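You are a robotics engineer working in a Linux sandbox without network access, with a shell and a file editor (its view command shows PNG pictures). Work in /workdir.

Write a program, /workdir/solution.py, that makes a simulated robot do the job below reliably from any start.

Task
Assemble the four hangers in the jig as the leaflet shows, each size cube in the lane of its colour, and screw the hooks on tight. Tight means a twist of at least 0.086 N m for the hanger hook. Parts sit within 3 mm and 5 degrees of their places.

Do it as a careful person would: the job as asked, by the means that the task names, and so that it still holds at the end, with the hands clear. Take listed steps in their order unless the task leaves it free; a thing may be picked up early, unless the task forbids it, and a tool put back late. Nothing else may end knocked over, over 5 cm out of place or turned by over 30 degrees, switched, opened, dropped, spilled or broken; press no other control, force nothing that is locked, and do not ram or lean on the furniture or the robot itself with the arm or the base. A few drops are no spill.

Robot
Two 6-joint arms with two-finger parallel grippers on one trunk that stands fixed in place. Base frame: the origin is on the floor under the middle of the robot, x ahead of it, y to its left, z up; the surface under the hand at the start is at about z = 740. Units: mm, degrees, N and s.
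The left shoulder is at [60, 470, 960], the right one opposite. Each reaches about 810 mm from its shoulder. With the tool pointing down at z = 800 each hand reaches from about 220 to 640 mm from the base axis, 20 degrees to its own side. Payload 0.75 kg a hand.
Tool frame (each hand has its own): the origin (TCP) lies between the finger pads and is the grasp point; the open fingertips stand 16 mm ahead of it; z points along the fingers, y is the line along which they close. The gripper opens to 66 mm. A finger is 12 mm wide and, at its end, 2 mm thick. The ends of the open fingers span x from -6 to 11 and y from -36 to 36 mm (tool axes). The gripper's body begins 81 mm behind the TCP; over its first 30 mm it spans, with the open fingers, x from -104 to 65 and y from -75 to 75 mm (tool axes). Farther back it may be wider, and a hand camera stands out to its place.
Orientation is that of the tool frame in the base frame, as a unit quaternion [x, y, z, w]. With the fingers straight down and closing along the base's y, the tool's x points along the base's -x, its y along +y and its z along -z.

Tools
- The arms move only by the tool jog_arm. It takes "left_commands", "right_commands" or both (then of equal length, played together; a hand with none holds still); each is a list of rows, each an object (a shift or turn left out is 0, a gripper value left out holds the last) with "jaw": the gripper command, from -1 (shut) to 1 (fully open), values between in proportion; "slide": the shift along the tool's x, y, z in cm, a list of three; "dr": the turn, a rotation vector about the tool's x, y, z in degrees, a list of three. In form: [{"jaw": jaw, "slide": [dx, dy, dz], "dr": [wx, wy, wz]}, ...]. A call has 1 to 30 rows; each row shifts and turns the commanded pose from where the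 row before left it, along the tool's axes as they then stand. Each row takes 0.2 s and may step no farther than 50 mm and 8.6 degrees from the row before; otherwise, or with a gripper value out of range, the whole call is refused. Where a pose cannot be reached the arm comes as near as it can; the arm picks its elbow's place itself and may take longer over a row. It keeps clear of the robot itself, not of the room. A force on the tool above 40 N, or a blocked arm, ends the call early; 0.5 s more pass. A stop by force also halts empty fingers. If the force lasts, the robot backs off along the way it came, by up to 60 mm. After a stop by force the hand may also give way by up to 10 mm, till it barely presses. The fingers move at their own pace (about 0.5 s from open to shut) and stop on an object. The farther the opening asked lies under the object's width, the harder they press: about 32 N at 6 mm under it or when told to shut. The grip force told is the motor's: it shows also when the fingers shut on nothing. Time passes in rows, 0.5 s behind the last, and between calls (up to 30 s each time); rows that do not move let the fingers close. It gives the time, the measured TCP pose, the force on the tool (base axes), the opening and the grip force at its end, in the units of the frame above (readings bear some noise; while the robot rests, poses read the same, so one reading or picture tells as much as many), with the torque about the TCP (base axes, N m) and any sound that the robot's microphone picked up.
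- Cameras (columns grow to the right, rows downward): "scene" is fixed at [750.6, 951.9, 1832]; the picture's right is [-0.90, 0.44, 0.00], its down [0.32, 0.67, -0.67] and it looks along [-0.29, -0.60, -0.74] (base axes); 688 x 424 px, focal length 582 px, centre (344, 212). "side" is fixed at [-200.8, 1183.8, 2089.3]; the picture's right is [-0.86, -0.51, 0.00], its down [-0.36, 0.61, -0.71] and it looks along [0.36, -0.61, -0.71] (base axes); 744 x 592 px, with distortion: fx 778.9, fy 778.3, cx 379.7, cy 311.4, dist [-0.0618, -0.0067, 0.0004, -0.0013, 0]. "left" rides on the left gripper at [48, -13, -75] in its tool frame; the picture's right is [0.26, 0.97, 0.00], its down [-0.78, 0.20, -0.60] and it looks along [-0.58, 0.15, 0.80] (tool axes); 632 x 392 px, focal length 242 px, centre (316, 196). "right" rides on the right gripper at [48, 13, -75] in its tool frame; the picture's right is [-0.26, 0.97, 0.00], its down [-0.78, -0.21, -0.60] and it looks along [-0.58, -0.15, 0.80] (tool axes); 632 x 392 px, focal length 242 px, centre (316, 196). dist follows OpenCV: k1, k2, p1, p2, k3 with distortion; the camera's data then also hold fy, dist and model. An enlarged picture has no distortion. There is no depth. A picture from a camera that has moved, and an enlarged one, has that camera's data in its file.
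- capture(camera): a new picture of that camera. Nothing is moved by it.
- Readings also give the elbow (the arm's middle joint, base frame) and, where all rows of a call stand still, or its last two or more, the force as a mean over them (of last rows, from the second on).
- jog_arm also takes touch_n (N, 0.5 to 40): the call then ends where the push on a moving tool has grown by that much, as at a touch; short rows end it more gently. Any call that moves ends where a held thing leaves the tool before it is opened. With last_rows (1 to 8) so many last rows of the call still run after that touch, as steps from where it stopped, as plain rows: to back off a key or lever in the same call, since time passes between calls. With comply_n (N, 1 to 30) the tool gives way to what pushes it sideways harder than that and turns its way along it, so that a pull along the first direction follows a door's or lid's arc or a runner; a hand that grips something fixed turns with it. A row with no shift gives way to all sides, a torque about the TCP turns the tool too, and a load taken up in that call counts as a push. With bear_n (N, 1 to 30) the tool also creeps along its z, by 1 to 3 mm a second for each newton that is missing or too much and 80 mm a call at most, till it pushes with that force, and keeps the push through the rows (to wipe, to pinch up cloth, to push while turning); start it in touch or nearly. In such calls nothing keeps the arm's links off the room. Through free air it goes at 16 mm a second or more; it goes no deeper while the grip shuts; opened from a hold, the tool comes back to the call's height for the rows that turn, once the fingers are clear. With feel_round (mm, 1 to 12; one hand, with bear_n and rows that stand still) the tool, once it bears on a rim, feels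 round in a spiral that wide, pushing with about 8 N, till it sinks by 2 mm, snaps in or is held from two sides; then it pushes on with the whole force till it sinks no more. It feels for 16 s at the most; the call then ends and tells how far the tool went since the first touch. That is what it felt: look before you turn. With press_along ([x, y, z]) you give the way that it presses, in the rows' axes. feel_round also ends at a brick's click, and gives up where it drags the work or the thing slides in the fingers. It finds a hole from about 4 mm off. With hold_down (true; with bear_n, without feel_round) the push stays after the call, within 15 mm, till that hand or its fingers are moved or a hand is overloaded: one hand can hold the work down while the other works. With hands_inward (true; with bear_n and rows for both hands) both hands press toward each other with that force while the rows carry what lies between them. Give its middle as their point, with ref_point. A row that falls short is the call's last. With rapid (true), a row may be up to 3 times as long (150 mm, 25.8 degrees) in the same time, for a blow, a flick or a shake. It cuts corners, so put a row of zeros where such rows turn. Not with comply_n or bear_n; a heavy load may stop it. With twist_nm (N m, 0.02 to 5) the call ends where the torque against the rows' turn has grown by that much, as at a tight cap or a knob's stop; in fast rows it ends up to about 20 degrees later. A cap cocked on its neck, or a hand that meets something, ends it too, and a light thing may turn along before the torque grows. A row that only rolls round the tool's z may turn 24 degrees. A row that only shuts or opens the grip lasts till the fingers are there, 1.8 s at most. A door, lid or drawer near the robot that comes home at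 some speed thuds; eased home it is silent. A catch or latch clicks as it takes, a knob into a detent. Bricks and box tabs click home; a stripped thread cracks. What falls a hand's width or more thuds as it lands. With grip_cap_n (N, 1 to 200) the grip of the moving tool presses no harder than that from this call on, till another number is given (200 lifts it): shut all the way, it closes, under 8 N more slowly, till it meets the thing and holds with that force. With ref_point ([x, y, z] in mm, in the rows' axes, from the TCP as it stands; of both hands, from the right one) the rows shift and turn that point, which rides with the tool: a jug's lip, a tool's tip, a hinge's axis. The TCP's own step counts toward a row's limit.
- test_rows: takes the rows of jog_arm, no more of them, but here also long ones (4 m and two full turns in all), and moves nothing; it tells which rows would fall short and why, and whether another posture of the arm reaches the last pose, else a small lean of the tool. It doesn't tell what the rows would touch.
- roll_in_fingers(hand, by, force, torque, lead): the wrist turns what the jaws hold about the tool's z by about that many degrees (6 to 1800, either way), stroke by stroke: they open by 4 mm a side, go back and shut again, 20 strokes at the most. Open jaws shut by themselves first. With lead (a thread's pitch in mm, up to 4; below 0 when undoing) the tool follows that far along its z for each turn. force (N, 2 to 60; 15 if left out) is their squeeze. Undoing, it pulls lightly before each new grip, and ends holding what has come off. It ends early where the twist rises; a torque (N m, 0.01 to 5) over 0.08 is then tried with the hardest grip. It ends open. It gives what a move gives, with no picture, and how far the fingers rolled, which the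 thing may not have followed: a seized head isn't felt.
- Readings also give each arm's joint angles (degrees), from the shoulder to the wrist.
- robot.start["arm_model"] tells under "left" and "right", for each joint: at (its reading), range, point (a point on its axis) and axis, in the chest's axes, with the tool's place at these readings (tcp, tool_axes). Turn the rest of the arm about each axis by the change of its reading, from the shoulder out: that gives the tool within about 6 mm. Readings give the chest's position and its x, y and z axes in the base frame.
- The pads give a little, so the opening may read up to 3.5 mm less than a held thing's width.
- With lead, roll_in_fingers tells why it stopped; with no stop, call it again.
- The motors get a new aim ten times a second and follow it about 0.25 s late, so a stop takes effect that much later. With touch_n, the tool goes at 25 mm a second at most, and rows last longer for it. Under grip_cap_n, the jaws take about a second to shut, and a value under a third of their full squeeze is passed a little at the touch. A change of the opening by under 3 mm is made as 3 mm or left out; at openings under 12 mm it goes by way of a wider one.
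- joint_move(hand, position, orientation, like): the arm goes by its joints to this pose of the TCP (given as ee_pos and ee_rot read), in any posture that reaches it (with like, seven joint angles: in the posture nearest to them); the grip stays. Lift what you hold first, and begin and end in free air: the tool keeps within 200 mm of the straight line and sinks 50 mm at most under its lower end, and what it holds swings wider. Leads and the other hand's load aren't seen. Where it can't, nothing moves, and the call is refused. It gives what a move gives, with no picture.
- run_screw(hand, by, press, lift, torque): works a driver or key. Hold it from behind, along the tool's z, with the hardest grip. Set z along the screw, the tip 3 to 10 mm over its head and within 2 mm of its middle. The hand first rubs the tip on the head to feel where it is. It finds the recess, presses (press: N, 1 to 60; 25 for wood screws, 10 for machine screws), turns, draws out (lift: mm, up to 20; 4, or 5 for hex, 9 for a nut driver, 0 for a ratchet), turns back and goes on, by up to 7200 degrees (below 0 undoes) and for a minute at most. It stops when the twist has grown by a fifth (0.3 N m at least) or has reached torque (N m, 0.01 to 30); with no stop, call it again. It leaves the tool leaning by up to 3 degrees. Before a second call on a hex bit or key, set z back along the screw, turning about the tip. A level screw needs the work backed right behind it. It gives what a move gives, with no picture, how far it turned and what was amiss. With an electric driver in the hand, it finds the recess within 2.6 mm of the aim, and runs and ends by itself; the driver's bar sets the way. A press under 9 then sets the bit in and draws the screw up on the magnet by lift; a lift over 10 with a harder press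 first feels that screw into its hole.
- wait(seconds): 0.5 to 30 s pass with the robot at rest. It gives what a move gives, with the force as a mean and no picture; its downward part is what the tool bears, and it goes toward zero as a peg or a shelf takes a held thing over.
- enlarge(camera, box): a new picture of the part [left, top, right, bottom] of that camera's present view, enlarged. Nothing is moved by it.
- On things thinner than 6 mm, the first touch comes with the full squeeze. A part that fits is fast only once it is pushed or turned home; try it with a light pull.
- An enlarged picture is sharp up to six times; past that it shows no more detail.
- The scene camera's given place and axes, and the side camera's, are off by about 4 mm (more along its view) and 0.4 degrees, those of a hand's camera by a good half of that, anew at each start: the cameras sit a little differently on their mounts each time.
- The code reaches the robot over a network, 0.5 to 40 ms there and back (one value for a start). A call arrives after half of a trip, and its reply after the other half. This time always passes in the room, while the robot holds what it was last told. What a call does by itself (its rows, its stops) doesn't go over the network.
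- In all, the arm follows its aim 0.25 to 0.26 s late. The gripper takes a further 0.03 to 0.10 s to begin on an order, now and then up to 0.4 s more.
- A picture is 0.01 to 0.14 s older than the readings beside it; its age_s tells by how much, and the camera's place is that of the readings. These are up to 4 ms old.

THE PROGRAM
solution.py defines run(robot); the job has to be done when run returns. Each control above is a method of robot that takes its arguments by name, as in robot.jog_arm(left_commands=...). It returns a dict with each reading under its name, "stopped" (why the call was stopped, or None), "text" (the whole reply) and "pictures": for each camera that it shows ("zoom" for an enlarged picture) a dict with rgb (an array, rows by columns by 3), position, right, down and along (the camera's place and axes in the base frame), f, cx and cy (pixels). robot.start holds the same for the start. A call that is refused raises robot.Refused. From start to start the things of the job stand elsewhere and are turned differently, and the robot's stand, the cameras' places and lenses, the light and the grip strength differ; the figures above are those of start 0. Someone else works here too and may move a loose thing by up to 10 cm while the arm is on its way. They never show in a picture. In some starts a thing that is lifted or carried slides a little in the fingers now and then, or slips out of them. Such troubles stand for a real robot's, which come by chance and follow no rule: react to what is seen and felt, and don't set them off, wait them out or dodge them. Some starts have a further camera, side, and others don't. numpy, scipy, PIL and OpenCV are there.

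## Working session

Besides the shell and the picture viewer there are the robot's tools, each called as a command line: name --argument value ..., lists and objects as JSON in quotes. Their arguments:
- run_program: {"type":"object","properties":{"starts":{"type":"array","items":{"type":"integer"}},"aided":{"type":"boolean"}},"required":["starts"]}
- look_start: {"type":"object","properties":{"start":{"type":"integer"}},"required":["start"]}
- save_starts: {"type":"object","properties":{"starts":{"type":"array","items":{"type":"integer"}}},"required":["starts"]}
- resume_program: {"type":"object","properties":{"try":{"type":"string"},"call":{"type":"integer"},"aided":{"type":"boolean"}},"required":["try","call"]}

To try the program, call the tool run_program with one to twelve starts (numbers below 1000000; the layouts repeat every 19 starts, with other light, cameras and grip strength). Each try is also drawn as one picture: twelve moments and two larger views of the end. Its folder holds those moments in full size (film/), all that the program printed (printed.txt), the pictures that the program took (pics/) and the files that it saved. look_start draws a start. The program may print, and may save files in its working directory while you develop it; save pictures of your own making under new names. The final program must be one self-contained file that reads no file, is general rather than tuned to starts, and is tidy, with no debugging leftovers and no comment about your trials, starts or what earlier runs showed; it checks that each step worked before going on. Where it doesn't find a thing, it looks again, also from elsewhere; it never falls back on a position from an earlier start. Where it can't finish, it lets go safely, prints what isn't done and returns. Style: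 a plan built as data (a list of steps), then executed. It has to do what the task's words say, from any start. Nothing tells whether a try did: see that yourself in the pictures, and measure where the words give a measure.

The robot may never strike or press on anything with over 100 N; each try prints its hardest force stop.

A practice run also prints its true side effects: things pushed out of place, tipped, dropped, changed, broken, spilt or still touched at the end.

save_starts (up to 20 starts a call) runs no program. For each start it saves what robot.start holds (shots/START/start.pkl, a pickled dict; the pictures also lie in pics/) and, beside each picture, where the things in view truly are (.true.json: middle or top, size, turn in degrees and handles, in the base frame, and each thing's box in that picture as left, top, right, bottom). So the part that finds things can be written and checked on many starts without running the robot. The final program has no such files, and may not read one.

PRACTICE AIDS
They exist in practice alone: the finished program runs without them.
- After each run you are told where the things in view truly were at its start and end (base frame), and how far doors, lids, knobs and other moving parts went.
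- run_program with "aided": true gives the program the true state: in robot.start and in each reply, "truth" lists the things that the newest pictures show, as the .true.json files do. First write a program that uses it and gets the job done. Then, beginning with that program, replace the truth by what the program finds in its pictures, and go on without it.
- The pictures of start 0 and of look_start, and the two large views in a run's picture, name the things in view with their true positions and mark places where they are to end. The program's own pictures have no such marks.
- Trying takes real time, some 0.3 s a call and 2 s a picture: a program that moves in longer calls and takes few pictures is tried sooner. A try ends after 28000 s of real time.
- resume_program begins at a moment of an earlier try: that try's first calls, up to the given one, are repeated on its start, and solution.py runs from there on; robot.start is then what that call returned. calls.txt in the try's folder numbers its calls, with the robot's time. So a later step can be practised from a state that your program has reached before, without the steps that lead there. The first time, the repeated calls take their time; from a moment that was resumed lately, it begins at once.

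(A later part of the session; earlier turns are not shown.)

```bash
cd /workdir && cat src/30_sight.py src/35_find.py src/36_strays.py
```

```text
# ---------------------------------------------------------------- pictures

class View:
    """A picture with the true pose of its camera, and the fingers that stand in it."""

    def __init__(self, picture, T, fingers=None):
        self.rgb = np.asarray(picture['rgb'], np.float32)
        self.f, self.centre = picture['f'], np.array([picture['cx'], picture['cy']]) - 0.5
        self.size = np.array(self.rgb.shape[1::-1])
        self.pose, self.fingers = T, fingers
        self.layers = {}

    @property
    def eye(self):
        return self.pose[:3, 3]

    def depth(self, points):
        return (points - self.eye) @ self.pose[:3, 2]

    def project(self, points):
        seen = (points - self.eye) @ self.pose[:3, :3]
        return seen[..., :2] / np.maximum(seen[..., 2:], 1) * self.f + self.centre

    def rays(self, pixels):
        flat = (np.asarray(pixels, float) - self.centre) / self.f
        return np.concatenate([flat, np.ones_like(flat[..., :1])], -1) @ self.pose[:3, :3].T

    def shows(self, pixels, border=0):
        return ((pixels > border) & (pixels < self.size - 1 - border)).all(-1)

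    def hit(self, pixels, z):
        """Where the pixels' rays meet the level plane at height z."""
        rays = self.rays(pixels)
        return self.eye + rays * ((z - self.eye[2]) / np.minimum(rays[..., 2:], -1e-3))

    def layer(self, name, make):
        if name not in self.layers:
            self.layers[name] = make()
        return self.layers[name]

    def blurred(self, sigma):
        return self.layer(sigma, lambda: cv2.GaussianBlur(self.rgb, (0, 0), sigma))

    def tint(self, paint):
        return self.layer(paint, lambda: tint(self.blurred(0.7), paint))


def look(arm, target=None, span=None):
    """A picture by the arm's camera; with a target, enlarged to show span (mm) round it."""
    picture, whole = None, arm.whole_view
    if target is not None:
        seen = apply(inv(arm.tcp @ arm.lens), target)
        size = np.array(whole['rgb'].shape[1::-1])
        half = size / 2 * np.clip(span * whole['f'] / max(seen[2], 1) / size[1], 1 / 6, 1)
        middle = np.clip(seen[:2] / max(seen[2], 1) * whole['f'] + [whole['cx'], whole['cy']], half, size - half)
        if half[0] < 0.45 * size[0]:
            frame = np.r_[middle - half, middle + half].tolist()
            picture = arm.robot.enlarge(camera=arm.side, box=frame)['pictures']['zoom']
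    picture = picture or arm.robot.capture(camera=arm.side)['pictures'][arm.side]
    return View(picture, arm.tcp @ arm.lens, arm.fingers(arm.tcp))


def tint(rgb, colour):
    """How strongly the pixels lean to a colour: about 0.4 or more for the colour itself, about 0 for all else."""
    r, g, b = np.moveaxis(rgb, -1, 0)
    lean = {'red': lambda: np.minimum(r - g, r - 2.5 * g + 1.5 * b),
            'yellow': lambda: np.minimum(r - b, g - b - 1.3 * (r - g)),
            'green': lambda: g - np.maximum(r, b),
            'blue': lambda: b - np.maximum(r, g)}[colour]()
    return np.maximum(lean, 0) / (rgb.max(-1) + 30)


def likeness(rgb, paint):
    """From 0 to 1: how much the pixels look like pale wood, or like one of the colours."""
    if paint in COLOURS:
        return ramp(tint(rgb, paint), 0.08, 0.28)
    r, g, b = np.moveaxis(rgb, -1, 0)
    hue = ramp((g - b) / (r + 25), 0.05, 0.14) * ramp((g - b) / (np.maximum(r - b, 0) + 6), 0.33, 0.48) * ramp(r - g, -12, -2)
    return np.maximum(hue, 0.7 * ramp(np.minimum(r, g), 235, 250))


def shades(rgb):
    """Brightness and colour, on scales on which a clear edge is a step of about one."""
    r, g, b = np.moveaxis(np.log(rgb + 14), -1, 0)
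    return np.stack([(r + g + b) * 0.8, (r - g) * 5, (g - b) * 5], -1)


def sample(image, pixels):
    flat = pixels.reshape(len(pixels), -1, 2).astype(np.float32)
    return cv2.remap(image, flat[..., 0], flat[..., 1], cv2.INTER_LINEAR).reshape(pixels.shape[:-1] + image.shape[2:])


# ---------------------------------------------------------------- fitting shapes to pictures

STEPS = 6       # kept as candidates for each point of an outline


def outline(view, pieces, T, spacing=4.0):
    """Points on the outline of the pieces (in their frame), its outward normals in the picture, and their paints."""
    eye = apply(inv(T), view.eye)
    rims = []
    for piece in pieces:
        world, first = apply(T, piece.corners), piece.corners[:3]
        if view.depth(world).min() < 15 or (
                piece.paint == 'hole' and unit(np.cross(*np.diff(first, axis=0))) @ unit(eye - first[0]) < 0.2):
            continue
        pixels = view.project(world)
        order = cv2.convexHull(pixels.astype(np.float32), returnPoints=False)[:, 0]
        a, b = piece.corners[order], piece.corners[np.roll(order, -1)]
        along = pixels[np.roll(order, -1)] - pixels[order]
        lengths = np.linalg.norm(along, axis=1)
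        ends = np.cumsum(lengths)
        marks = np.arange(spacing / 2, ends[-1], spacing)
        k = np.searchsorted(ends, marks)
        outward = unit(np.cross(b - eye, a - eye))
        points = b[k] + ((ends[k] - marks) / lengths[k])[:, None] * (a[k] - b[k]) + piece.radius * outward[k]
        shown = view.shows(view.project(apply(T, points)), 4)
        rims.append((piece, outward, points[shown], unit(along[k][shown, ::-1] * (1, -1)), outward[k][shown]))
    found = [(np.zeros((0, 3)), np.zeros((0, 2)), np.zeros(0, str))]
    for piece, _, points, normals, away in rims:
        probes = points - eye + away * np.linalg.norm(points - eye, axis=1, keepdims=True) * 1.5 / view.f
        free = np.ones(len(points), bool)
        for other, outward, *_ in rims:
            if other is not piece and other.paint == piece.paint and len(outward) > 2:
                free &= (probes @ outward.T).max(1, initial=-math.inf) > other.radius
        found.append((points[free], normals[free], np.full(free.sum(), piece.paint)))
    return [np.concatenate(column) for column in zip(*found)]


def steps_across(view, pixels, normals, paints, reach):
    """The best few steps in the picture along each normal, within reach (pixels): their offsets and strengths."""
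    stride = float(np.clip(round(np.median(reach) / 25), 1, 3))
    count = math.ceil(min(reach.max() / stride, 70)) + 8
    offsets = np.arange(-count, count + 1) * stride
    lines = pixels[:, None] + offsets[:, None] * normals[:, None]
    sideways = 1.5 * stride * normals[:, None, ::-1] * (1, -1)
    rgb = sum(sample(view.blurred(0.6 * stride), lines + k * sideways) for k in (-1, 0, 1)) / 3
    shade = shades(rgb)
    jump = np.linalg.norm(np.roll(shade, 1, 1) - np.roll(shade, -1, 1), axis=2)
    strength = jump ** 2 / (jump ** 2 + 0.2 ** 2)
    within, without = np.roll(rgb, 3, 1), np.roll(rgb, -3, 1)
    for paint in set(paints):
        rows = paints == paint
        if paint == 'wood' or paint in COLOURS:
            strength[rows] *= 0.1 + 0.9 * likeness(within[rows], paint) * (1 - 0.7 * likeness(without[rows], paint))
        elif paint == 'hole':
            strength[rows] *= 1.5 * ramp(shades(without[rows])[..., 0] - shades(within[rows])[..., 0], 0, 1)
        elif paint != 'cone':
            beyond = np.max([np.roll(jump[rows], -k, 1) for k in (4, 5, 6, 7)], axis=0)
            strength[rows] *= 1 - 0.75 * ramp(beyond / (jump[rows] + 0.1), 0.3, 1)
    light = (rgb / 255) ** 1.4 * 255        # the scale on which a blurred edge is steepest at its true place
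    jump = np.linalg.norm(np.roll(light, 1, 1) - np.roll(light, -1, 1), axis=2)
    before, after = np.roll(jump, 1, 1), np.roll(jump, -1, 1)
    strength *= (jump > before) & (jump >= after) & (abs(offsets) <= np.minimum(reach, offsets[-9])[:, None]) & view.shows(lines, 3)
    offsets = offsets + stride * np.clip(0.5 * (after - before) / (2 * jump - before - after + 1e-6), -0.5, 0.5)
    best = np.argsort(-strength, axis=1)[:, :STEPS]
    return np.take_along_axis(offsets, best, 1), np.take_along_axis(strength, best, 1)


@dataclass
class Sight:
    """A view, the pose at which a thing is expected in it, and what may stand in front of the thing."""
    view: View
    pose: np.ndarray
    screens: tuple = ()

    def evidence(self, pieces, x, doubt):
        """For each point of the outline: how it moves with a nudge, where it is found, how surely, and how sharply."""
        view, T = self.view, nudged(self.pose, x)
        points, normals, paints = outline(view, pieces, T)
        shown = ~Obstacles([view.fingers, *self.screens]).hide(view.eye, apply(T, points))
        points, normals, paints = points[shown], normals[shown], paints[shown]
        if not len(points):
            return np.zeros((0, 6)), np.zeros((0, STEPS)), np.zeros((0, STEPS)), np.zeros(0)
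        J = slopes(lambda y: (view.project(apply(nudged(self.pose, y), points)) * normals).sum(1), x)
        sharp = np.maximum(0.6, 0.11 * view.f / view.depth(apply(T, points)))
        reach = 2.5 * np.sqrt(((J @ doubt) * J).sum(1)) + 3 * sharp
        offsets, strengths = steps_across(view, view.project(apply(T, points)), normals, paints, reach)
        return J, offsets + (J @ x)[:, None], strengths, sharp


@dataclass
class Fit:
    nudge: np.ndarray       # of the expected pose
    weight: np.ndarray      # its inverse covariance, from the pictures alone
    agreeing: float         # points of the outline that were found
    sought: int
    score: float            # how likely the fit is, on a log scale, for each point sought

    @property
    def share(self):
        return self.agreeing / max(self.sought, 1)


def track(sights, pieces, spread, tries=48):
    """Fits the pieces to their outlines in the sights. The spread (mm, degrees; own axes) tells how far off they may be."""
    spread = np.array(spread) * [1, 1, 1, RAD, RAD, RAD]
    prior, doubt, x = np.diag(spread ** -2.0), np.diag(spread ** 2), np.zeros(6)
    draws = np.random.default_rng(0).normal(size=(tries, 6))
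    draws[0] = 0
    for shrink, count in ((0.09, tries), (0.1, tries // 3), (1, 1)):
        J, found, strengths, sharp = map(np.concatenate, zip(*[sight.evidence(pieces, x, doubt) for sight in sights]))
        if len(J) < 8:
            return Fit(np.zeros(6), np.zeros((6, 6)), 0, len(J), -math.inf)
        xs = x + draws[:count] @ np.linalg.cholesky(doubt).T
        wide = np.sqrt(((J @ doubt) * J).sum(1))
        products = (J[:, :, None] * J[:, None]).reshape(-1, 36)
        for share in np.r_[0.4 * 0.75 ** np.arange(9), 0, 0, 0]:
            scale = np.hypot(sharp, share * wide)
            near = strengths * np.exp(-0.5 * ((found - (xs @ J.T)[..., None]) / scale[:, None]) ** 2)
            total = near.sum(2) + 0.12
            trust = near / (total * 4 * scale ** 2)[..., None]
            weights = (trust.sum(2) @ products).reshape(-1, 6, 6)
            xs = np.linalg.solve(weights + prior, ((trust * found).sum(2) @ J)[..., None])[..., 0]
        scores = np.log(total).sum(1) - 2 * ((xs @ prior) * xs).sum(1)
        best = np.argmax(scores)
        x, doubt = xs[best], doubt * shrink
    return Fit(x, weights[best], float((1 - 0.12 / total[best]).sum()), len(J), scores[best] / len(J))


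def blobs(view, colour, z):
    """Middle and area, on the level plane at z, of each whole blob of a colour."""
    masks = [(view.tint(colour) > level).astype(np.uint8) for level in (0.18, 0.27, 0.36, 0.45)]
    found = []
    for contour in [c for mask in masks for c in cv2.findContours(mask, cv2.RETR_EXTERNAL, cv2.CHAIN_APPROX_NONE)[0]]:
        if len(contour) >= 8 and view.shows(contour[:, 0], 1).all():
            moments = cv2.moments(view.hit(cv2.convexHull(contour)[:, 0], z)[:, :2].astype(np.float32))
            if moments['m00'] > 1:
                found.append((np.array([moments['m10'] / moments['m00'], moments['m01'] / moments['m00'], z]),
                              moments['m00']))
    return found


# ---------------------------------------------------------------- finding things in pictures

def spot_jig(view):
    """The jig's rough pose, from its row of colour patches; None if fewer than three show."""
    spots = [(LANES[colour], middle) for colour in COLOURS for middle, area in blobs(view, colour, FLOOR_Z)
             if 1200 < area < 4500]
    best = []
    for (lane_a, a), (lane_b, b) in product(spots, spots):
        if lane_b > lane_a and 0.8 < np.linalg.norm(b - a) / (lane_b - lane_a) < 1.25:
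            row = sorted({lane: p for lane, p in spots
                          if np.linalg.norm(a + (b - a) * (lane - lane_a) / (lane_b - lane_a) - p) < 15}.items())
            best = max(best, row, key=len)
    if len(best) < 3:
        return None
    across = best[-1][1] - best[0][1]
    R = rot_z(math.atan2(across[1], across[0]))
    return pose(R, np.mean([p - R @ (lane, 60, 0) for lane, p in best], axis=0))


class LabelSight(Sight):
    """A sight of the jig in which the middles of its white labels count."""

    def middle(self, T, label):
        for half in ((12, 16), (8.5, 13), (8.5, 13)):
            spots = label + np.stack(np.meshgrid(*[np.arange(-h, h + 0.1, 0.4) for h in half], [0]), -1)[:, :, 0]
            pixels = self.view.project(apply(T, spots))
            rgb = sample(self.view.rgb, pixels)
            white = np.maximum(rgb[..., 2] - 1.15 * np.percentile(rgb[..., 2], 45) - 3, 0) * (spots[..., 0] > -127.5)
            label = (spots * white[..., None]).sum((0, 1)) / white.sum() if white.sum() > 1 else label
        extent = np.sqrt(((spots - label) ** 2 * white[..., None]).sum((0, 1)) / max(white.sum(), 1))
        whole = (self.view.shows(pixels, 1).all() and 2.8 < extent[0] < 4.3 and 4.6 < extent[1] < 6.2
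                 and (rgb[..., 0] < 0.55 * np.median(rgb[..., 0])).mean() < 0.003)
        return label if whole else None

    def evidence(self, pieces, x, doubt):
        T = nudged(self.pose, x)
        pairs = [(label, seen) for label in LABELS if (seen := self.middle(T, label)) is not None] * 8
        labels, seen = np.reshape(pairs, (-1, 2, 3)).transpose(1, 0, 2)
        J = slopes(lambda y: self.view.project(apply(nudged(self.pose, y), labels)).ravel(), x)
        found = (self.view.project(apply(T, seen)) - self.view.project(apply(T, labels))).ravel() + J @ x
        return J, np.outer(found, np.ones(STEPS)), np.full((len(J), STEPS), 1 / STEPS), np.full(len(J), 0.6)


def measure_empty_jig(view):
    """The pose of the empty jig and the fit that gave it, in a view whose own pose may be some degrees off."""
    T = spot_jig(view)
    if T is None:
        return None
    for kinds, spread in (((Sight,), (6, 6, 12, 4, 4, 3)), ((Sight, LabelSight), (3, 3, 4, 2, 2, 1))):
        blocks = [Thing('jig', T, pieces=SHAPES['jig'][1:])]
        fit = track([kind(view, T, blocks) for kind in kinds], PATCHES, spread)
        T = nudged(T, fit.nudge)
    return (T, fit) if fit.agreeing > 50 and fit.share > 0.5 else None


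def skeleton(corners, spacing):
    """Points along a line through the corners, and its direction at each."""
    corners = np.array(corners, float)
    found = [(a + share * (b - a), unit(b - a)) for a, b in zip(corners, corners[1:])
             for count in [max(1, round(np.linalg.norm(b - a) / spacing))] for share in (np.arange(count) + 0.5) / count]
    return np.array(found).transpose(1, 0, 2)


# The middle line of a part, how far beside it the ground shows, points just within and past its ends, and a point on its axis.
ENDS = [(0, y, 10) for y in (-116, 116, -134, 134)]
SKELETONS = {
    'bar': (skeleton([(0, -110, 6), (0, 110, 6)], 20), 15, ENDS, 6),
    'yoke': (skeleton([(0, -110, 12), (0, -30, 43), (0, 30, 43), (0, 110, 12)], 20), 19, ENDS, 43),
    'hook': (skeleton([piece.corners[0] for piece in SHAPES['hook'][2:]] + [SHAPES['hook'][-1].corners[1]], 10), 7, [], 17),
}


def presence(view, kind, points):
    """How much the picture looks like that kind of part at the points; below zero where they are not in sight."""
    def make():
        if kind == 'hook':
            grey = shades(view.blurred(0.6))[..., 0]
            found = ramp(cv2.morphologyEx(grey, cv2.MORPH_GRADIENT, np.ones((3, 3))), 0.1, 0.45)
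        else:
            found = likeness(view.blurred(0.8), 'wood')
        found = cv2.GaussianBlur(found, (0, 0), 0.8)
        for piece in view.fingers.pieces:
            cv2.fillConvexPoly(found, cv2.convexHull(view.project(apply(view.fingers.pose, piece.corners)).astype(np.int32)), -1)
        found[[0, -1]] = found[:, [0, -1]] = -1
        return found

    pixels = np.clip(view.project(points) + 0.5, 0, view.size - 1).astype(int)
    return view.layer((kind == 'hook', 'presence'), make)[pixels[..., 1], pixels[..., 0]]


def scan(views, kind, places):
    """Poses at which the pictures may show a part of that kind standing on one of the places, the likeliest first."""
    (line, directions), beside, ends, height = SKELETONS[kind]
    spots = places[:, None] + np.r_[[height * UP], ring(1.6 * beside, height, 8)]
    places = places[np.any([(found[:, 0] > 0.3) & (found[:, 1:].mean(1) < 0.7)
                            for found in (presence(view, kind, spots) for view in views)], axis=0)]
    yaws, scores = degrees(0, 345, 15) if kind == 'hook' else degrees(-90, 85, 5), []
    for R in map(rot_z, yaws):
        points = places[:, None] + np.r_[line, np.reshape(ends, (-1, 3))] @ R.T
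        middles = points[:, :len(line)]
        total, count = np.full(points.shape[:2], 0.06), np.full(points.shape[:2], 0.2)
        for view in views:
            aside = beside * unit(np.cross(directions @ R.T, middles - view.eye))
            value, left, right = (presence(view, kind, where) for where in (points, middles + aside, middles - aside))
            seen = value >= 0
            seen[:, :len(line)] &= np.minimum(left, right) >= 0
            total += seen * np.c_[value[:, :len(line)] * (1 - np.maximum(left, right)), value[:, len(line):][:, :2],
                                  1 - value[:, len(line) + 2:]]
            count += seen
        along, at_ends = np.split(total / count, [len(line)], axis=1)
        scores.append(along.mean(1) * ramp(at_ends, 0.2, 0.55).prod(1))
    best, turn = np.max(scores, axis=0), np.argmax(scores, axis=0)
    while best.max(initial=0) > (0.36 if kind == 'hook' else 0.5):
        index = best.argmax()
        yield flat_pose(places[index], yaws[turn[index]])
        best[np.linalg.norm(places - places[index], axis=1) < 12] = 0


@lru_cache(None)
def face_pattern(text, ink):
    """The middle of a cube's face, at four pixels a millimetre: its label, or its hole if there is no text."""
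    pattern = np.zeros((54, 54), np.float32)
    for glyph, (left, right) in zip(text, ((2, 24), (26, 52))):
        drawn = cv2.putText(np.zeros((80, 80), np.uint8), glyph, (10, 65), cv2.FONT_HERSHEY_SIMPLEX, 2, 255, 8)
        x, y, width, height = cv2.boundingRect(drawn)
        pattern[13:42, left:right] = cv2.resize(drawn[y:y + height, x:x + width], (right - left, 29), interpolation=cv2.INTER_AREA)
    return cv2.GaussianBlur(ink * (pattern if text else cv2.circle(pattern, (27, 27), 13, 255, -1)), (0, 0), 1.2)


def face_score(view, T, colour):
    """How well the picture shows the holes of a cube at this pose, and its labels upright."""
    faces = ([(A, face_pattern(SIZES[colour], -1 if colour == 'yellow' else 1), np.min) for A in spins(4)]
             + [(pose(rot_y(side * 90 * RAD)), face_pattern('', -1), np.max) for side in (-1, 1)])
    marks = np.stack(np.meshgrid([8], np.linspace(-8, 8, 65), np.linspace(8, -8, 65)), -1)[:, 0].transpose(1, 0, 2)
    score = 0.0
    for A, pattern, channel in faces:
        points = apply(T @ A, marks)
        facing, pixels = unit(view.eye - points[32, 32]) @ (T @ A)[:3, 0], view.project(points)
        if (facing > 0.25 and view.shows(pixels, 1).all()
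                and not Obstacles([view.fingers]).hide(view.eye, points[8::24, 8::24].reshape(-1, 3)).any()):
            rgb = sample(view.rgb, pixels)
            score += facing * cv2.matchTemplate(rgb.max(2) if colour == 'yellow' else channel(rgb, axis=2), pattern, cv2.TM_CCOEFF_NORMED).max()
    return score


def way_up(view, T, colour):
    """Of the poses that give a cube the same outline as T, the one that its faces show; in doubt T itself."""
    ways = [np.eye(4), pose(rot_x(math.pi))] + [A @ pose(rot_x(90 * RAD)) for A in spins(4)]
    return T @ max(ways, key=lambda A: face_score(view, T @ A, colour) + 0.06 * (A is ways[0]))


def measure_cube(view, colour, place, screens):
    """The pose of the cube that stands near the place, in plain view; or None."""
    if Obstacles([view.fingers]).hide(view.eye, place + ring(14, 0, 8)).any():
        return None
    starts = [flat_pose(place, yaw) for yaw in degrees(0, 60, 30)]
    fits = [(T, track([Sight(view, T, screens)], cube_pieces(colour)[:1], (4, 4, 1.5, 0.3, 0.3, 12), 24)) for T in starts]
    T, fit = max(fits, key=lambda pair: pair[1].agreeing)
    return way_up(view, nudged(T, fit.nudge), colour) if fit.agreeing > 12 and fit.share > 0.45 else None


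# ---------------------------------------------------------------- finding parts that lie anyhow

def cores(kind, colour):
    """Points well inside a part, by their paint."""
    if kind == 'cube':
        return {colour: np.array([(0, 0, 0), *product((-5.5, 5.5), repeat=3)])}
    if kind == 'hook':
        return {'chrome': skeleton([(0, 0, 0)] + HOOK_WIRE, 5)[0]}
    if kind == 'bar':
        return {'wood': np.array(list(product((-4, 4), np.linspace(-121, 121, 12), (3, 9)))),
                'chrome': skeleton([(0, 0, 18), (0, 0, STUD_TOP)], 6)[0]}
    return {'wood': np.array([(x, y, np.interp(abs(y), YOKE[:, 0], YOKE[:, edge]) + inward) for x in (-4, 4)
                              for y in np.linspace(-120, 120, 17) for edge, inward in ((1, 3.5), (2, -3.5))])}


def drawn(view, things):
    """The depth and the paint of what is known to stand in each pixel."""
    depths, paints = np.full(view.size[::-1], math.inf), np.full(view.size[::-1], 'beyond')
    for thing, piece in [(thing, piece) for thing in [view.fingers, *things] for piece in thing.pieces if piece.paint != 'hole']:
        corners = apply(thing.pose, piece.corners)
        if view.depth(corners).max() < 5:
            continue
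        hull, mask = cv2.convexHull(np.round(view.project(corners)).astype(np.int32)), np.zeros(depths.shape, np.uint8)
        width = 2 * (piece.radius + 1.5 * (piece.paint not in ('', 'tray'))) * view.f / max(view.depth(corners).mean(), 60)
        rows, columns = np.nonzero(cv2.polylines(cv2.fillConvexPoly(mask, hull, 1), [hull], True, 1, 1 + int(width)))
        depth = Obstacles([fixture(thing.pose, piece)]).passage(view.eye, view.eye + view.rays(np.c_[columns, rows]))[0][0]
        depth = np.clip(depth, view.depth(corners).min() - piece.radius, view.depth(corners).max()) - (piece.paint not in ('', 'tray'))
        front = depth < depths[rows, columns]
        depths[rows[front], columns[front]], paints[rows[front], columns[front]] = depth[front], piece.paint
    return depths, paints


def streaks(view, width):
    """How much each pixel stands out as part of something narrower than the width (pixels): as paler, and as darker."""
    pale, disc = np.log(view.blurred(0.6).min(2) + 25), cv2.getStructuringElement(cv2.MORPH_ELLIPSE, (int(width) | 1,) * 2)
    return [cv2.GaussianBlur(cv2.morphologyEx(pale, way, disc), (0, 0), width / 8) for way in (cv2.MORPH_TOPHAT, cv2.MORPH_BLACKHAT)]


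def hints(view, paint, paints, scale):
    """From -1 to 1: how much each pixel speaks for an unknown thing of that paint. The scale is in pixels a millimetre."""
    if paint == 'chrome':
        paler, darker = streaks(view, 7 * scale)
        found = np.maximum(ramp(paler, 0.08, 0.35), ramp(paler + darker, 0.06, 0.22) * (paints == 'tray'))
        return np.minimum(1.5 * found - 0.5, ~np.isin(paints, ('chrome', 'thread', 'cone', 'label')))
    faint = 0.5 * ramp(sum(streaks(view, 24 * scale)), 0.1, 0.3) * (paints == ('beyond' if paint == 'wood' else paint))
    alike = np.isin(paints, (paint, 'yellow', 'beyond') if paint == 'wood' else paint)
    return np.minimum(2 * likeness(view.blurred(0.8), paint) - 1, np.where(alike, faint, 1))


class Traces:
    """What the views say of each point in a block of space: above zero for an unknown thing of a paint, below zero against."""

    def __init__(self, sights, paint, low, high, spacing):
        self.low, self.spacing = low, spacing
        self.points = np.stack(np.meshgrid(*[np.arange(a, b, spacing, np.float32) for a, b in zip(low, high)], indexing='ij'), -1)
        self.values = np.zeros(self.points.shape[:3], np.float32)
        for view, (depths, paints) in sights:
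            found = hints(view, paint, paints, view.f / np.linalg.norm((low + high) / 2 - view.eye))
            for points, values in zip(self.points, self.values):
                pixels = view.project(points)
                columns, rows = np.moveaxis(np.clip(pixels + 0.5, 0, view.size - 1).astype(int), -1, 0)
                values += found[rows, columns] * (view.shows(pixels) & (view.depth(points) < depths[rows, columns] + 3))
        self.values = np.clip(self.values, -2, 3.5)

    def at(self, points):
        index = np.clip(np.round((points - self.low) / self.spacing).astype(int), 0, np.array(self.values.shape) - 1)
        return self.values[index[..., 0], index[..., 1], index[..., 2]]

    def seeds(self, count, random):
        weights = np.maximum(self.values.ravel() - 0.3, 0).astype(float) ** 4 + 1e-9
        return self.points.reshape(-1, 3)[random.choice(len(weights), count, p=weights / weights.sum())]


def frames_along(directions, random):
    """Rotations that take z to the directions, each with a chance roll."""
    z = unit(directions)
    x = unit(np.cross(z, random.normal(size=z.shape)))
    return np.stack([x, np.cross(z, x), z], -1)


def stray_poses(views, things, kind, colour, low, high):
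    """Poses between low and high at which the views may show a part that is not among the things, the likeliest first."""
    sights, marks = [(view, drawn(view, things)) for view in views], cores(kind, colour)
    spacing, random = max(np.prod(high - low) / 1.5e6, 1.5 ** 3) ** (1 / 3), np.random.default_rng(0)
    traces = {paint: Traces(sights, paint, low, high, spacing) for paint in marks}

    def scores(R, p):
        return sum(traces[paint].at(points @ R.swapaxes(-1, -2) + p[..., None, :]).sum(-1)
                   for paint, points in marks.items()) / sum(map(len, marks.values()))

    paint, points = next(iter(marks.items()))
    (a, b), (u, v) = traces[paint].seeds(600000, random).reshape(2, -1, 3), random.choice(points, (2, 300000))
    span = np.linalg.norm(v - u, axis=1)
    fitting = np.flatnonzero((abs(np.linalg.norm(b - a, axis=1) - span) < 4) & (span > 0.3 * span.max()))[:30000]
    a, b, u, v = a[fitting], b[fitting], u[fitting], v[fitting]
    R = frames_along(b - a, random) @ frames_along(v - u, random).swapaxes(1, 2)
    p, middle, extent = a - np.einsum('nij,nj->ni', R, u), points.mean(0), np.ptp(np.concatenate(list(marks.values())), axis=0)
    levers = np.maximum(np.roll(extent, 1), np.roll(extent, 2)) / 2
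    for count, step in zip((400, 300, 200, 150, 100, 80, 60, 60, 60, 60), 5 * 0.82 ** np.arange(10)):
        best = np.argsort(-scores(R, p))[:count]
        jolts = random.normal(size=(len(best), 40, 6)) * step * np.linspace(0, 1.5, 40)[:, None]
        turned = R[best, None] @ Rotation.from_rotvec((jolts[..., 3:] / levers).reshape(-1, 3)).as_matrix().reshape(-1, 40, 3, 3)
        moved = (p[best] + R[best] @ middle)[:, None] + jolts[..., :3] - turned @ middle
        kept = np.arange(len(best)), scores(turned, moved).argmax(1)
        R, p = turned[kept], moved[kept]
    given = []
    for score, T in sorted(zip(scores(R, p), map(pose, R, p)), key=lambda pair: -pair[0]):
        places = apply(T, np.concatenate(list(marks.values())))
        if score > 0.4 and all(np.linalg.norm(places[:, None] - old, axis=2).min(1).max() > 7 for old in given):
            given.append(places)
            log('     guess', round(score, 2), T[:3, 3], T[:3, 2])
            yield T
```

```bash
cd /workdir && cat src/40_calib.py src/50_cell.py src/60_plan.py src/80_job.py
```

```text
# ---------------------------------------------------------------- calibration

ERROR_SPREAD = np.r_[np.full(6, 3 * RAD), 2, 2, 10, np.full(3, 2.5), np.full(3, 0.25 * RAD)]


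@dataclass
class Sighting:
    """Where the jig stood before a hand's camera at some joint readings."""
    arm: Arm
    q: np.ndarray
    jig: np.ndarray
    whitening: np.ndarray

    def misfit(self, errors, jig):
        miss = inv(self.arm.tool(self.q, errors) @ nudged(self.arm.mount, errors[9:]) @ self.jig) @ jig
        return self.whitening @ np.r_[miss[:3, 3], rotvec(miss[:3, :3])]


def sighting(arm, view, jig, fit):
    floor = np.diag(np.r_[np.full(3, 0.3), np.full(3, 0.04 * RAD)] ** 2)
    whitening = np.linalg.cholesky(np.linalg.inv(np.linalg.inv(fit.weight) + floor)).T
    return Sighting(arm, arm.q.copy(), inv(view.pose) @ jig, whitening)


def adjust(sightings, jig):
    """Fits the arms' errors and the jig's place to the sightings. Gives the jig's pose and each sighting's misfit."""
    arms = list(dict.fromkeys(s.arm for s in sightings))

    def unpack(x):
        return dict(zip(arms, x[3:].reshape(-1, 15) * ERROR_SPREAD)), flat_pose((x[0], x[1], FLOOR_Z), x[2] * RAD)

    def misfit(x):
        errors, T = unpack(x)
        return np.concatenate([s.misfit(errors[s.arm], T) for s in sightings] + [x[3:]])

    start = np.concatenate([jig[:2, 3], [yaw_of(jig) / RAD]] + [arm.errors / ERROR_SPREAD for arm in arms])
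    result = least_squares(misfit, start, loss='soft_l1', f_scale=2.5, max_nfev=40)
    errors, jig = unpack(result.x)
    for arm in arms:
        arm.errors = errors[arm]
    return jig, np.linalg.norm(result.fun[:6 * len(sightings)].reshape(-1, 6), axis=1)


def viewpoints(arm, target, headings, slants, rolls, distances):
    """The postures from which the arm's camera sees the target, in the part of its picture that the fingers leave free.

    Angles are in degrees: headings count from the shoulder's bearing, slants from straight down."""
    for heading, slant, roll, distance in product(headings, slants, rolls, distances):
        R = rot_z(arm.bearing(target) + heading * RAD) @ rot_y(math.pi - slant * RAD) @ rot_z((roll + 90) * RAD)
        q = arm.joints(pose(R @ rot_x(-14 * RAD), target - distance * R[:, 2]) @ inv(arm.lens))
        if q is not None:
            yield q


# ---------------------------------------------------------------- the workplace

class Cell:
    """What is known of the workplace, and moves that keep clear of it."""

    def __init__(self, robot):
        self.robot = robot
        self.left, self.right = self.arms = [Arm(robot, 'left'), Arm(robot, 'right')]
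        self.things = [fixture(np.eye(4), box((0, 1200), (-900, 900), (0, TABLE_Z)),
                               box((-200, 182), (-610, 610), (0, 838)))]
        self.unknown = fixture(np.eye(4), box((0, 1200), (-900, 900), (0, 850)), box((660, 1200), (-420, 220), (0, 1000)))
        self.things.append(self.unknown)
        self.jig = self.bench = None
        self.hangers = {colour: {} for colour in COLOURS}       # the parts that are in place, by kind

    def mounted(self):
        return [part for hanger in self.hangers.values() for part in hanger.values()]

    def move_jig(self, T):
        """Takes note that the jig, and what it holds, is at another place."""
        shift = flat_pose((*T[:2, 3], FLOOR_Z), yaw_of(T)) @ inv(self.jig.pose)
        for thing in [self.jig] + self.mounted():
            thing.pose = shift @ thing.pose

    def ground(self, places):
        """The places, set down on the table, the tray or the jig's floor."""
        heights = np.full(len(places), TABLE_Z if self.bench else TRAY_Z)
        for thing, top in ((self.bench, TRAY_Z), (self.jig, FLOOR_Z)):
            if thing:
                corners, local = thing.pieces[0].corners, apply(inv(thing.pose), places)
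                heights[((local > corners.min(0) - 4) & (local < corners.max(0) + 4))[:, :2].all(1)] = top
        return np.c_[places[:, :2], heights]

    def rested(self, part):
        """The part's pose, with its lowest point on the ground if it is near it."""
        rise = self.ground(part.place[None])[0, 2] - apply(part.pose, part_points(part.kind))[:, 2].min()
        return raised(part.pose, rise * (abs(rise) < 4))

    def other(self, arm):
        return self.right if arm is self.left else self.left

    def scenery(self, *but):
        return Obstacles([thing for thing in self.things if thing not in but])

    def around(self, arm, *but):
        """Everything that the arm may hit, the other arm included."""
        other = self.other(arm)
        return [thing for thing in self.things if thing not in (arm.load, other.load, *but)] + other.body() + (
            [] if other.load in but else other.carried())

    def obstacles(self, arm, *but):
        return Obstacles(self.around(arm, *but))

    def detours(self, arm, goal):
        """Lists of postures on the way to the goal: ever higher arches, and ever wider swerves."""
        ends, arches, swerves = [(q, arm.tool(q)[2, 3]) for q in (arm.q, goal)], [], []
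        for rise in (0, 30, 60, 100, 150, 200, 250, 310):
            top = min(z for _, z in ends) + rise
            via = [arm.lifted(q, top - z) for q, z in ends if top > z]
            if all(q is not None for q in via):
                arches.append(via)
        random = np.random.default_rng(0)
        for spread in np.linspace(8, 30, 120) * RAD:
            swerve, rise = random.normal(size=6) * spread, random.uniform(20, 120)
            first, last = (arm.lifted(q, rise) for q, _ in ends)
            if first is not None and last is not None:
                swerves.append([first, np.clip((first + last) / 2 + swerve, *arm.limits.T), last])
        return arches, swerves

    def route(self, arm, goal):
        """The most direct way to the goal that keeps clear of everything, as joint vectors."""
        room = self.obstacles(arm)
        ends = [(arm.tool(q), room.clearance(arm.bulk(q))) for q in (arm.q, goal)]

        def clear(q):
            margin = min([ample] + [0.8 * tight - 1 + 0.2 * gap(arm.tool(q), T)[0] for T, tight in ends])
            return room.clearance(arm.bulk(q), 27) > margin

        arches, swerves = self.detours(arm, goal)
        for ample, via in [*product((26, 16), arches), *product((20, 12), swerves), *product((8,), arches)]:
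            path = []
            for a, b in zip([arm.q] + via, via + [goal]):
                length, angle = gap(arm.tool(a), arm.tool(b))
                path += [a + share * (b - a) for share in eased(max(length / 36, angle / (7 * RAD), abs(b - a).max() / (9 * RAD)))]
            if all(map(clear, via + path + [(a + b) / 2 for a, b in zip([arm.q] + path, path)])):
                return path
        raise Trouble(f'no clear way for the {arm.side} arm')

    def travel(self, arm, goal):
        arm.travel(self.route(arm, goal))

    def park(self, arm):
        side = np.sign(arm.shoulder[1])
        T = pose(hand_axes(0, 0), (arm.shoulder[0] + 260, arm.shoulder[1] - 30 * side, 1030))
        if gap(arm.tcp, T)[0] > 20:
            self.travel(arm, arm.posture(T))

    def make_room(self, arm):
        self.park(self.other(arm))

    def free_views(self, arm, postures, margin=30):
        room = self.obstacles(arm)
        return [q for q in postures if arm.strain(q) < 0.7 and room.clearance(arm.bulk(q), margin) >= margin]

    def find_jig(self, arm):
        """Looks round from above till the empty jig is seen."""
        for heading, reach in product((50, 35, 65), (470, 380)):
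            R = hand_axes(-np.sign(arm.shoulder[1]) * heading * RAD, 10 * RAD)
            self.travel(arm, arm.joints(pose(R, (arm.shoulder + reach * unit(-R[:, 0] * (1, 1, 0))) * (1, 1, 0) + 990 * UP)))
            view = look(arm)
            found = measure_empty_jig(view)
            if found:
                return sighting(arm, view, *found), found[0]
        raise Trouble('the jig is not to be seen')

    def calibrate(self):
        """Finds the jig, and from pictures of it how the hands truly stand at given readings."""
        self.jig = self.jig or Thing('jig', np.eye(4))
        sightings = []
        for arm in self.arms:
            self.park(arm)
            arm.reset_aim()
        for arm in reversed(self.arms):
            first, rough = self.find_jig(arm)
            own = [first]
            jig = adjust(own, rough)[0]
            options = self.free_views(arm, viewpoints(arm, apply(jig, (0, 25, 0)), (-40, -20, 0, 20, 40), (10, 22, 34, 46),
                                                      (-50, -25, 0, 25, 50), (240, 310)), 25)
            visited = [arm.q]
            while len(own) < 8 and len(visited) < 15:
                spread = np.array([min(np.linalg.norm(q - old) for old in visited) for q in options])
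                near = np.array([np.linalg.norm(q - arm.q) for q in options])
                visited.append(options[int(np.argmax(spread - 0.35 * near))])
                self.travel(arm, visited[-1])
                view = look(arm)
                found = measure_empty_jig(view)
                if found:
                    own.append(sighting(arm, view, *found))
                    jig = adjust(own, jig)[0]
            self.park(arm)
            sightings += own
        self.jig.pose, misfits = adjust(sightings, jig)
        log('misfits', misfits.round(1))
        self.things.append(self.jig)


# ---------------------------------------------------------------- choosing grips

TIP = np.array([2.5, 0.0, 16.0])        # the middle of the fingertips, in the tool frame
STEEPEST = 63 * RAD
LIFT, HEADROOM = 25.0, 17.0             # straight up out of a rack; above a stud before coming down


def grip(point, R, depth):
    """The tool pose with these axes at which the fingertips reach that far beyond the point."""
    return pose(R, point + depth * R[:, 2] - R @ TIP)


def backed(T, distance):
    """The hand drawn back, halfway between its own axis and straight up."""
    return shifted(T, distance * unit(UP - T[:3, 2]))


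@dataclass
class Handling:
    """How a kind of part is taken and set down."""
    grips: list             # tool poses in the part's frame, each with a cost
    alike: list             # turns that leave the part as it was
    width: float            # between the pads
    opening: float          # of the jaws, on the way in and out
    hover: float            # from how far the hand comes in
    entry: float            # how far above its place the part meets the stud or slot
    lead: tuple             # the point of the part that meets it
    play: float             # how far off that may be
    slide: float            # how far the part may slide in the fingers and still be carried


HANDLING = {
    'bar': Handling([(grip((0, 0, 72), hand_axes(h, t), 8), 0.6 * math.sin(h) ** 2)
                     for h in degrees(0, 170, 10) for t in degrees(0, 60, 7.5)],
                    spins(2), 5, 24, 50, BLOCK_TOP, (0, 0, 0), 1.0, 16),
    'yoke': Handling([(grip((0, -y, z), hand_axes(90 * RAD, t), 9), (y - 15) ** 2 / 2000)
                      for y, z in ((15, 47), (30, 43), (45, 36), (60, 30)) for t in degrees(-30, 60, 5)],
                     spins(2), 14, 32, 50, STUD_TOP - BAR_TOP - 34, (0, 0, 34), 0.9, 9),
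    'cube': Handling([(grip((0, 0, 0), hand_axes(0, t), 3.5), 0) for t in degrees(-175, 180, 5)]
                     + [(grip((0, 0, 0), rot_x(side * 90 * RAD) @ hand_axes(0, t), 3.5), 0)
                        for side in (-1, 1) for t in degrees(0, 80, 10)],
                     spins(4), 16, 27, 50, STUD_TOP - YOKE_TOP, (0, 0, -8), 0.9, 5),
    'hook': Handling([(grip((0, 0, 9), hand_axes(h, t), 4), 0) for h in (0, math.pi) for t in degrees(-30, 55, 5)],
                     spins(1), 13, 28, 85, STUD_TOP - CUBE_TOP, (0, 0, 0), 1.0, 6),
}


def reach_cost(arm, T, *near):
    """What it costs the arm to bring the tool to T, and from there to some poses nearby."""
    tilt = math.acos(np.clip(-T[2, 2], -1, 1))
    postures = []
    for X in (T, *near):
        q = arm.joints(X) if tilt < STEEPEST else None
        if q is None or postures and abs(q - postures[0]).max() > 45 * RAD:
            return math.inf
        postures.append(q)
    return 1.5 * max(map(arm.strain, postures)) + 0.4 * (tilt / STEEPEST) ** 2


def squeeze_cost(room, T, opening, hover):
    """What it costs to bring the open hand in to T past the obstacles."""
    points = apply(T, hand_points(opening))
    fingers, body = points[:-len(HAND_BODY)], points[-len(HAND_BODY):]
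    body_room = room.clearance(body, 20)
    if body_room < 6 or room.clearance(fingers, 2) < 1.5:
        return math.inf
    way = [room.clearance(fingers + 5 * UP, 7)] + [room.clearance(apply(backed(T, share * hover), hand_points(opening)), 7)
                                                   for share in (0.3, 0.6)]
    return math.inf if min(way) < 1.5 else 2 * (1 - body_room / 20) ** 2 + 3 * (1 - min(way) / 7) ** 2


def grip_costs(arm, how, poses, rise, room=None, wanted=None):
    """For each grip, its least cost with the part at one of the poses, and that pose."""
    costs, chosen = np.full(len(how.grips), math.inf), [None] * len(how.grips)
    for index, (G, extra) in enumerate(how.grips):
        if wanted is not None and not wanted[index]:
            continue
        options = sorted(((reach_cost(arm, P @ G, backed(P @ G, how.hover), raised(P @ G, rise)) + extra / 2, k)
                          for k, P in enumerate(poses)))
        for cost, k in options:
            if cost < costs[index]:
                cost += squeeze_cost(room, poses[k] @ G, how.opening, how.hover) if room else 0
            if cost < costs[index]:
                costs[index], chosen[index] = cost, poses[k]
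    return costs, chosen


@dataclass
class Leg:
    """One carry: an arm takes the part, lying at start, with a grip, and sets it down at goal."""
    arm: Arm
    start: np.ndarray
    grip: np.ndarray
    goal: np.ndarray
    last: bool
    cost: float             # of the whole way, later legs included


def first_leg(cell, part, goals, stops=()):
    """The first leg of the cheapest way to one of the goals, by way of the stops where the part may change hands."""
    how = HANDLING[part.kind]
    room = cell.scenery(part)

    def station(poses, rise):
        found = [grip_costs(arm, how, poses, rise, room) for arm in cell.arms]
        return np.concatenate([costs for costs, _ in found]), [T for _, chosen in found for T in chosen]

    stations = ([station([part.pose @ A for A in how.alike], LIFT), station(goals, how.entry + HEADROOM)]
                + [station([T @ A for A in how.alike], LIFT + HEADROOM) for T in stops])
    costs = np.array([costs for costs, _ in stations])
    legs = (costs[:, None] + costs[None]).min(2) + 1.5
    to_go = np.where(np.arange(len(stations)) == 1, 0, math.inf)
    for _ in range(2):
        to_go[2:] = (legs + to_go).min(1)[2:]
    target = int(np.argmin(legs[0] + to_go))
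    cost = (legs[0] + to_go)[target]
    if cost == math.inf:
        return None
    best = int(np.argmin(costs[0] + costs[target]))
    arm, index = divmod(best, len(how.grips))
    return Leg(cell.arms[arm], stations[0][1][best], how.grips[index][0], stations[target][1][best], target == 1, cost)


def fork_pose(top, heading, tilt, roll):
    """The hand astride the top of a hook's loop, which lies on the axis of the last joint."""
    R = hand_axes(heading, tilt, roll)
    return pose(R, top - 5 * R[:, 2])


def fork_stance(arm, top, room=None):
    """Cost, heading and tilt of the best stance from which the hand can roll a hook through half a turn."""
    best = (math.inf, 0, 0)
    for tilt, turn in product(degrees(0, 45, 5), degrees(-45, 45, 15)):
        heading = arm.bearing(top) + turn
        poses = [fork_pose(top, heading, tilt, roll) for roll in degrees(-90, 120, 30)]
        cost = max(reach_cost(arm, T, backed(T, 35)) for T in poses[::len(poses) - 1])
        if room and cost < best[0]:
            free = min(room.clearance(arm.points(T, 66), 20) for T in poses)
            cost += math.inf if free < 5 else 2 * (1 - free / 20) ** 2
        best = min(best, (cost, heading, tilt))
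    return best


def far_lane_cost(arm, jig):
    """What the hardest lane costs the arm that sets the yokes and the hooks, with the jig at this pose."""
    lane = max((jig @ pose(p=(x, 0, 0)) for x in LANES.values()), key=lambda T: np.linalg.norm(T[:3, 3] - arm.shoulder))
    return (grip_costs(arm, HANDLING['yoke'], [raised(lane, BAR_TOP) @ A for A in spins(2)], 60)[0].min()
            + grip_costs(arm, HANDLING['hook'], [raised(lane, CUBE_TOP) @ A for A in spins(24)], 25)[0].min()
            + fork_stance(arm, apply(lane, (0, 0, CUBE_TOP + LOOP_TOP)))[0])


# ---------------------------------------------------------------- the job

class Job:
    """The steps that the plan is made of."""

    HEIGHTS = {'bar': 0, 'yoke': BAR_TOP, 'cube': YOKE_TOP + 8, 'hook': CUBE_TOP}

    def __init__(self, robot):
        self.cell = Cell(robot)
        self.eyes = Eyes(self.cell)
        self.hands = Hands(self.cell, self.eyes)

    def lane(self, colour):
        return self.cell.jig.pose @ pose(p=(LANES[colour], 0, 0))

    def far_first(self, arm):
        return sorted(COLOURS, key=lambda colour: -np.linalg.norm(self.lane(colour)[:3, 3] - arm.shoulder))

    def loose(self, kind, colour):
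        return [thing for thing in self.cell.things
                if thing.kind == kind and thing not in self.cell.mounted() and (kind != 'cube' or thing.colour == colour)]

    def bring_jig_in_reach(self):
        arm, jig = self.cell.right, self.cell.jig
        pivot = apply(jig.pose, (0, -77 * np.sign(apply(inv(jig.pose), arm.shoulder)[1]), 0))
        costs = {angle: far_lane_cost(arm, turned_about(jig.pose, pivot, angle)) + abs(angle) / (12 * RAD) + 0.8 * (angle != 0)
                 for angle in np.array([0, -8, 8, -12, 12, -16, 16, -19, 19]) * RAD}
        angle = min(costs, key=costs.get)
        log('jig costs', np.array(list(costs.values())))
        if angle:
            self.hands.swing_jig(arm, pivot, angle)
            self.eyes.measure_jig(arm)

    def stops(self, part, colour):
        """Places where the part can be set down on its way, to be taken anew."""
        cell = self.cell
        if part.kind == 'bar':
            return [self.lane(other) for other in COLOURS if other != colour and not self.cell.hangers[other]]
        if part.kind != 'cube':
            return []
        room = cell.scenery(part)
        spots = [apply(cell.bench.pose, (x, y, (TRAY_Z if x > -212 else TABLE_Z) + 8))
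                 for x in (-238, -185, -145, -50, 30) for y in range(-420, 100, 40)]
        spots = [p for p in spots if room.clearance(p + np.r_[ring(8, -3), ring(17, -3)]) > 4.5]
        shared = sorted(spots, key=lambda p: max(np.linalg.norm(p - arm.shoulder) for arm in cell.arms) + 0.5 * abs(p[0] - 380))
        handy = sorted(spots, key=lambda p: np.linalg.norm(p[:2] - cell.left.shoulder[:2] - (380, -230)))
        turns = [rot_z(a) for a in degrees(0, 75, 15)]
        if part.pose[2, 2] < 0.5:
            turns += [rot_z(a) @ rot_x(90 * RAD) for a in degrees(0, 330, 30)]
        return [pose(R, p) for p in shared[:5:2] + handy[:1] for R in turns]

    def choose(self, kind, colour, goals):
        """The part that is easiest to bring to a goal, and its first leg, if there is one."""
        cell = self.cell
        if not self.loose(kind, colour):
            self.eyes.seek(kind, colour, apply(cell.bench.pose, (-160, 0 if kind in ('bar', 'cube') else -606, TRAY_Z)))
        parts = self.loose(kind, colour)
        for part in parts:
            part.pose = cell.rested(part)
        options = [(part, first_leg(cell, part, goals)) for part in parts]
        if not any(leg and leg.cost < 4 for _, leg in options):
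            options = [(part, first_leg(cell, part, goals, self.stops(part, colour))) for part in parts]
        return min(options, key=lambda option: option[1].cost if option[1] else math.inf)

    def fit(self, kind, colour):
        """Brings a part of that kind to its place on the hanger in the lane of that colour."""
        hanger = self.cell.hangers[colour]
        place = pose(p=(LANES[colour], 0, self.HEIGHTS[kind]))
        for _ in range(4):
            goals = [self.cell.jig.pose @ place @ A for A in (spins(24) if kind == 'hook' else HANDLING[kind].alike)]
            part, leg = self.choose(kind, colour, goals)
            if not leg and kind == 'cube':
                log('   DRAW IN', part.place)
                self.hands.draw_in(part)
                continue
            if not leg:
                break
            log(f'{kind} {colour}: {leg.arm.side} from {leg.start[:3, 3]} to {leg.goal[:3, 3]} tilt',
                round(math.acos(-(leg.start @ leg.grip)[2, 2]) / RAD), round(math.acos(-(leg.goal @ leg.grip)[2, 2]) / RAD), 'cost', round(leg.cost, 2))
            self.hands.take(leg, part)
            if leg.last or kind == 'bar':
                self.hands.mount(leg.arm, leg.goal, hanger)
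            else:
                self.hands.set_down(leg.arm, leg.goal)
            if not self.eyes.measure(leg.arm, part, (1.5, 1.5, 1.5, 1.5, 1.5, 2)):
                log('   NOT THERE')
            if leg.last:
                turn = yaw_of(inv(self.cell.jig.pose) @ part.pose)
                part.pose = self.cell.jig.pose @ raised(place, THREAD * (kind == 'hook')) @ pose(
                    rot_z(turn if kind == 'hook' else turn - wrap(turn, math.pi / 2)))
                hanger[kind] = part
                return
        raise Trouble(f'no grip takes the {kind} to its place')

    def tighten(self, colour):
        self.hands.screw(self.cell.right, self.cell.hangers[colour]['hook'])

    def free_hands(self):
        """After trouble, sets back what is still held."""
        for arm in self.cell.arms:
            if arm.load:
                self.hands.put_back(arm)

    def park(self):
        for arm in self.cell.arms:
            self.cell.park(arm)
```

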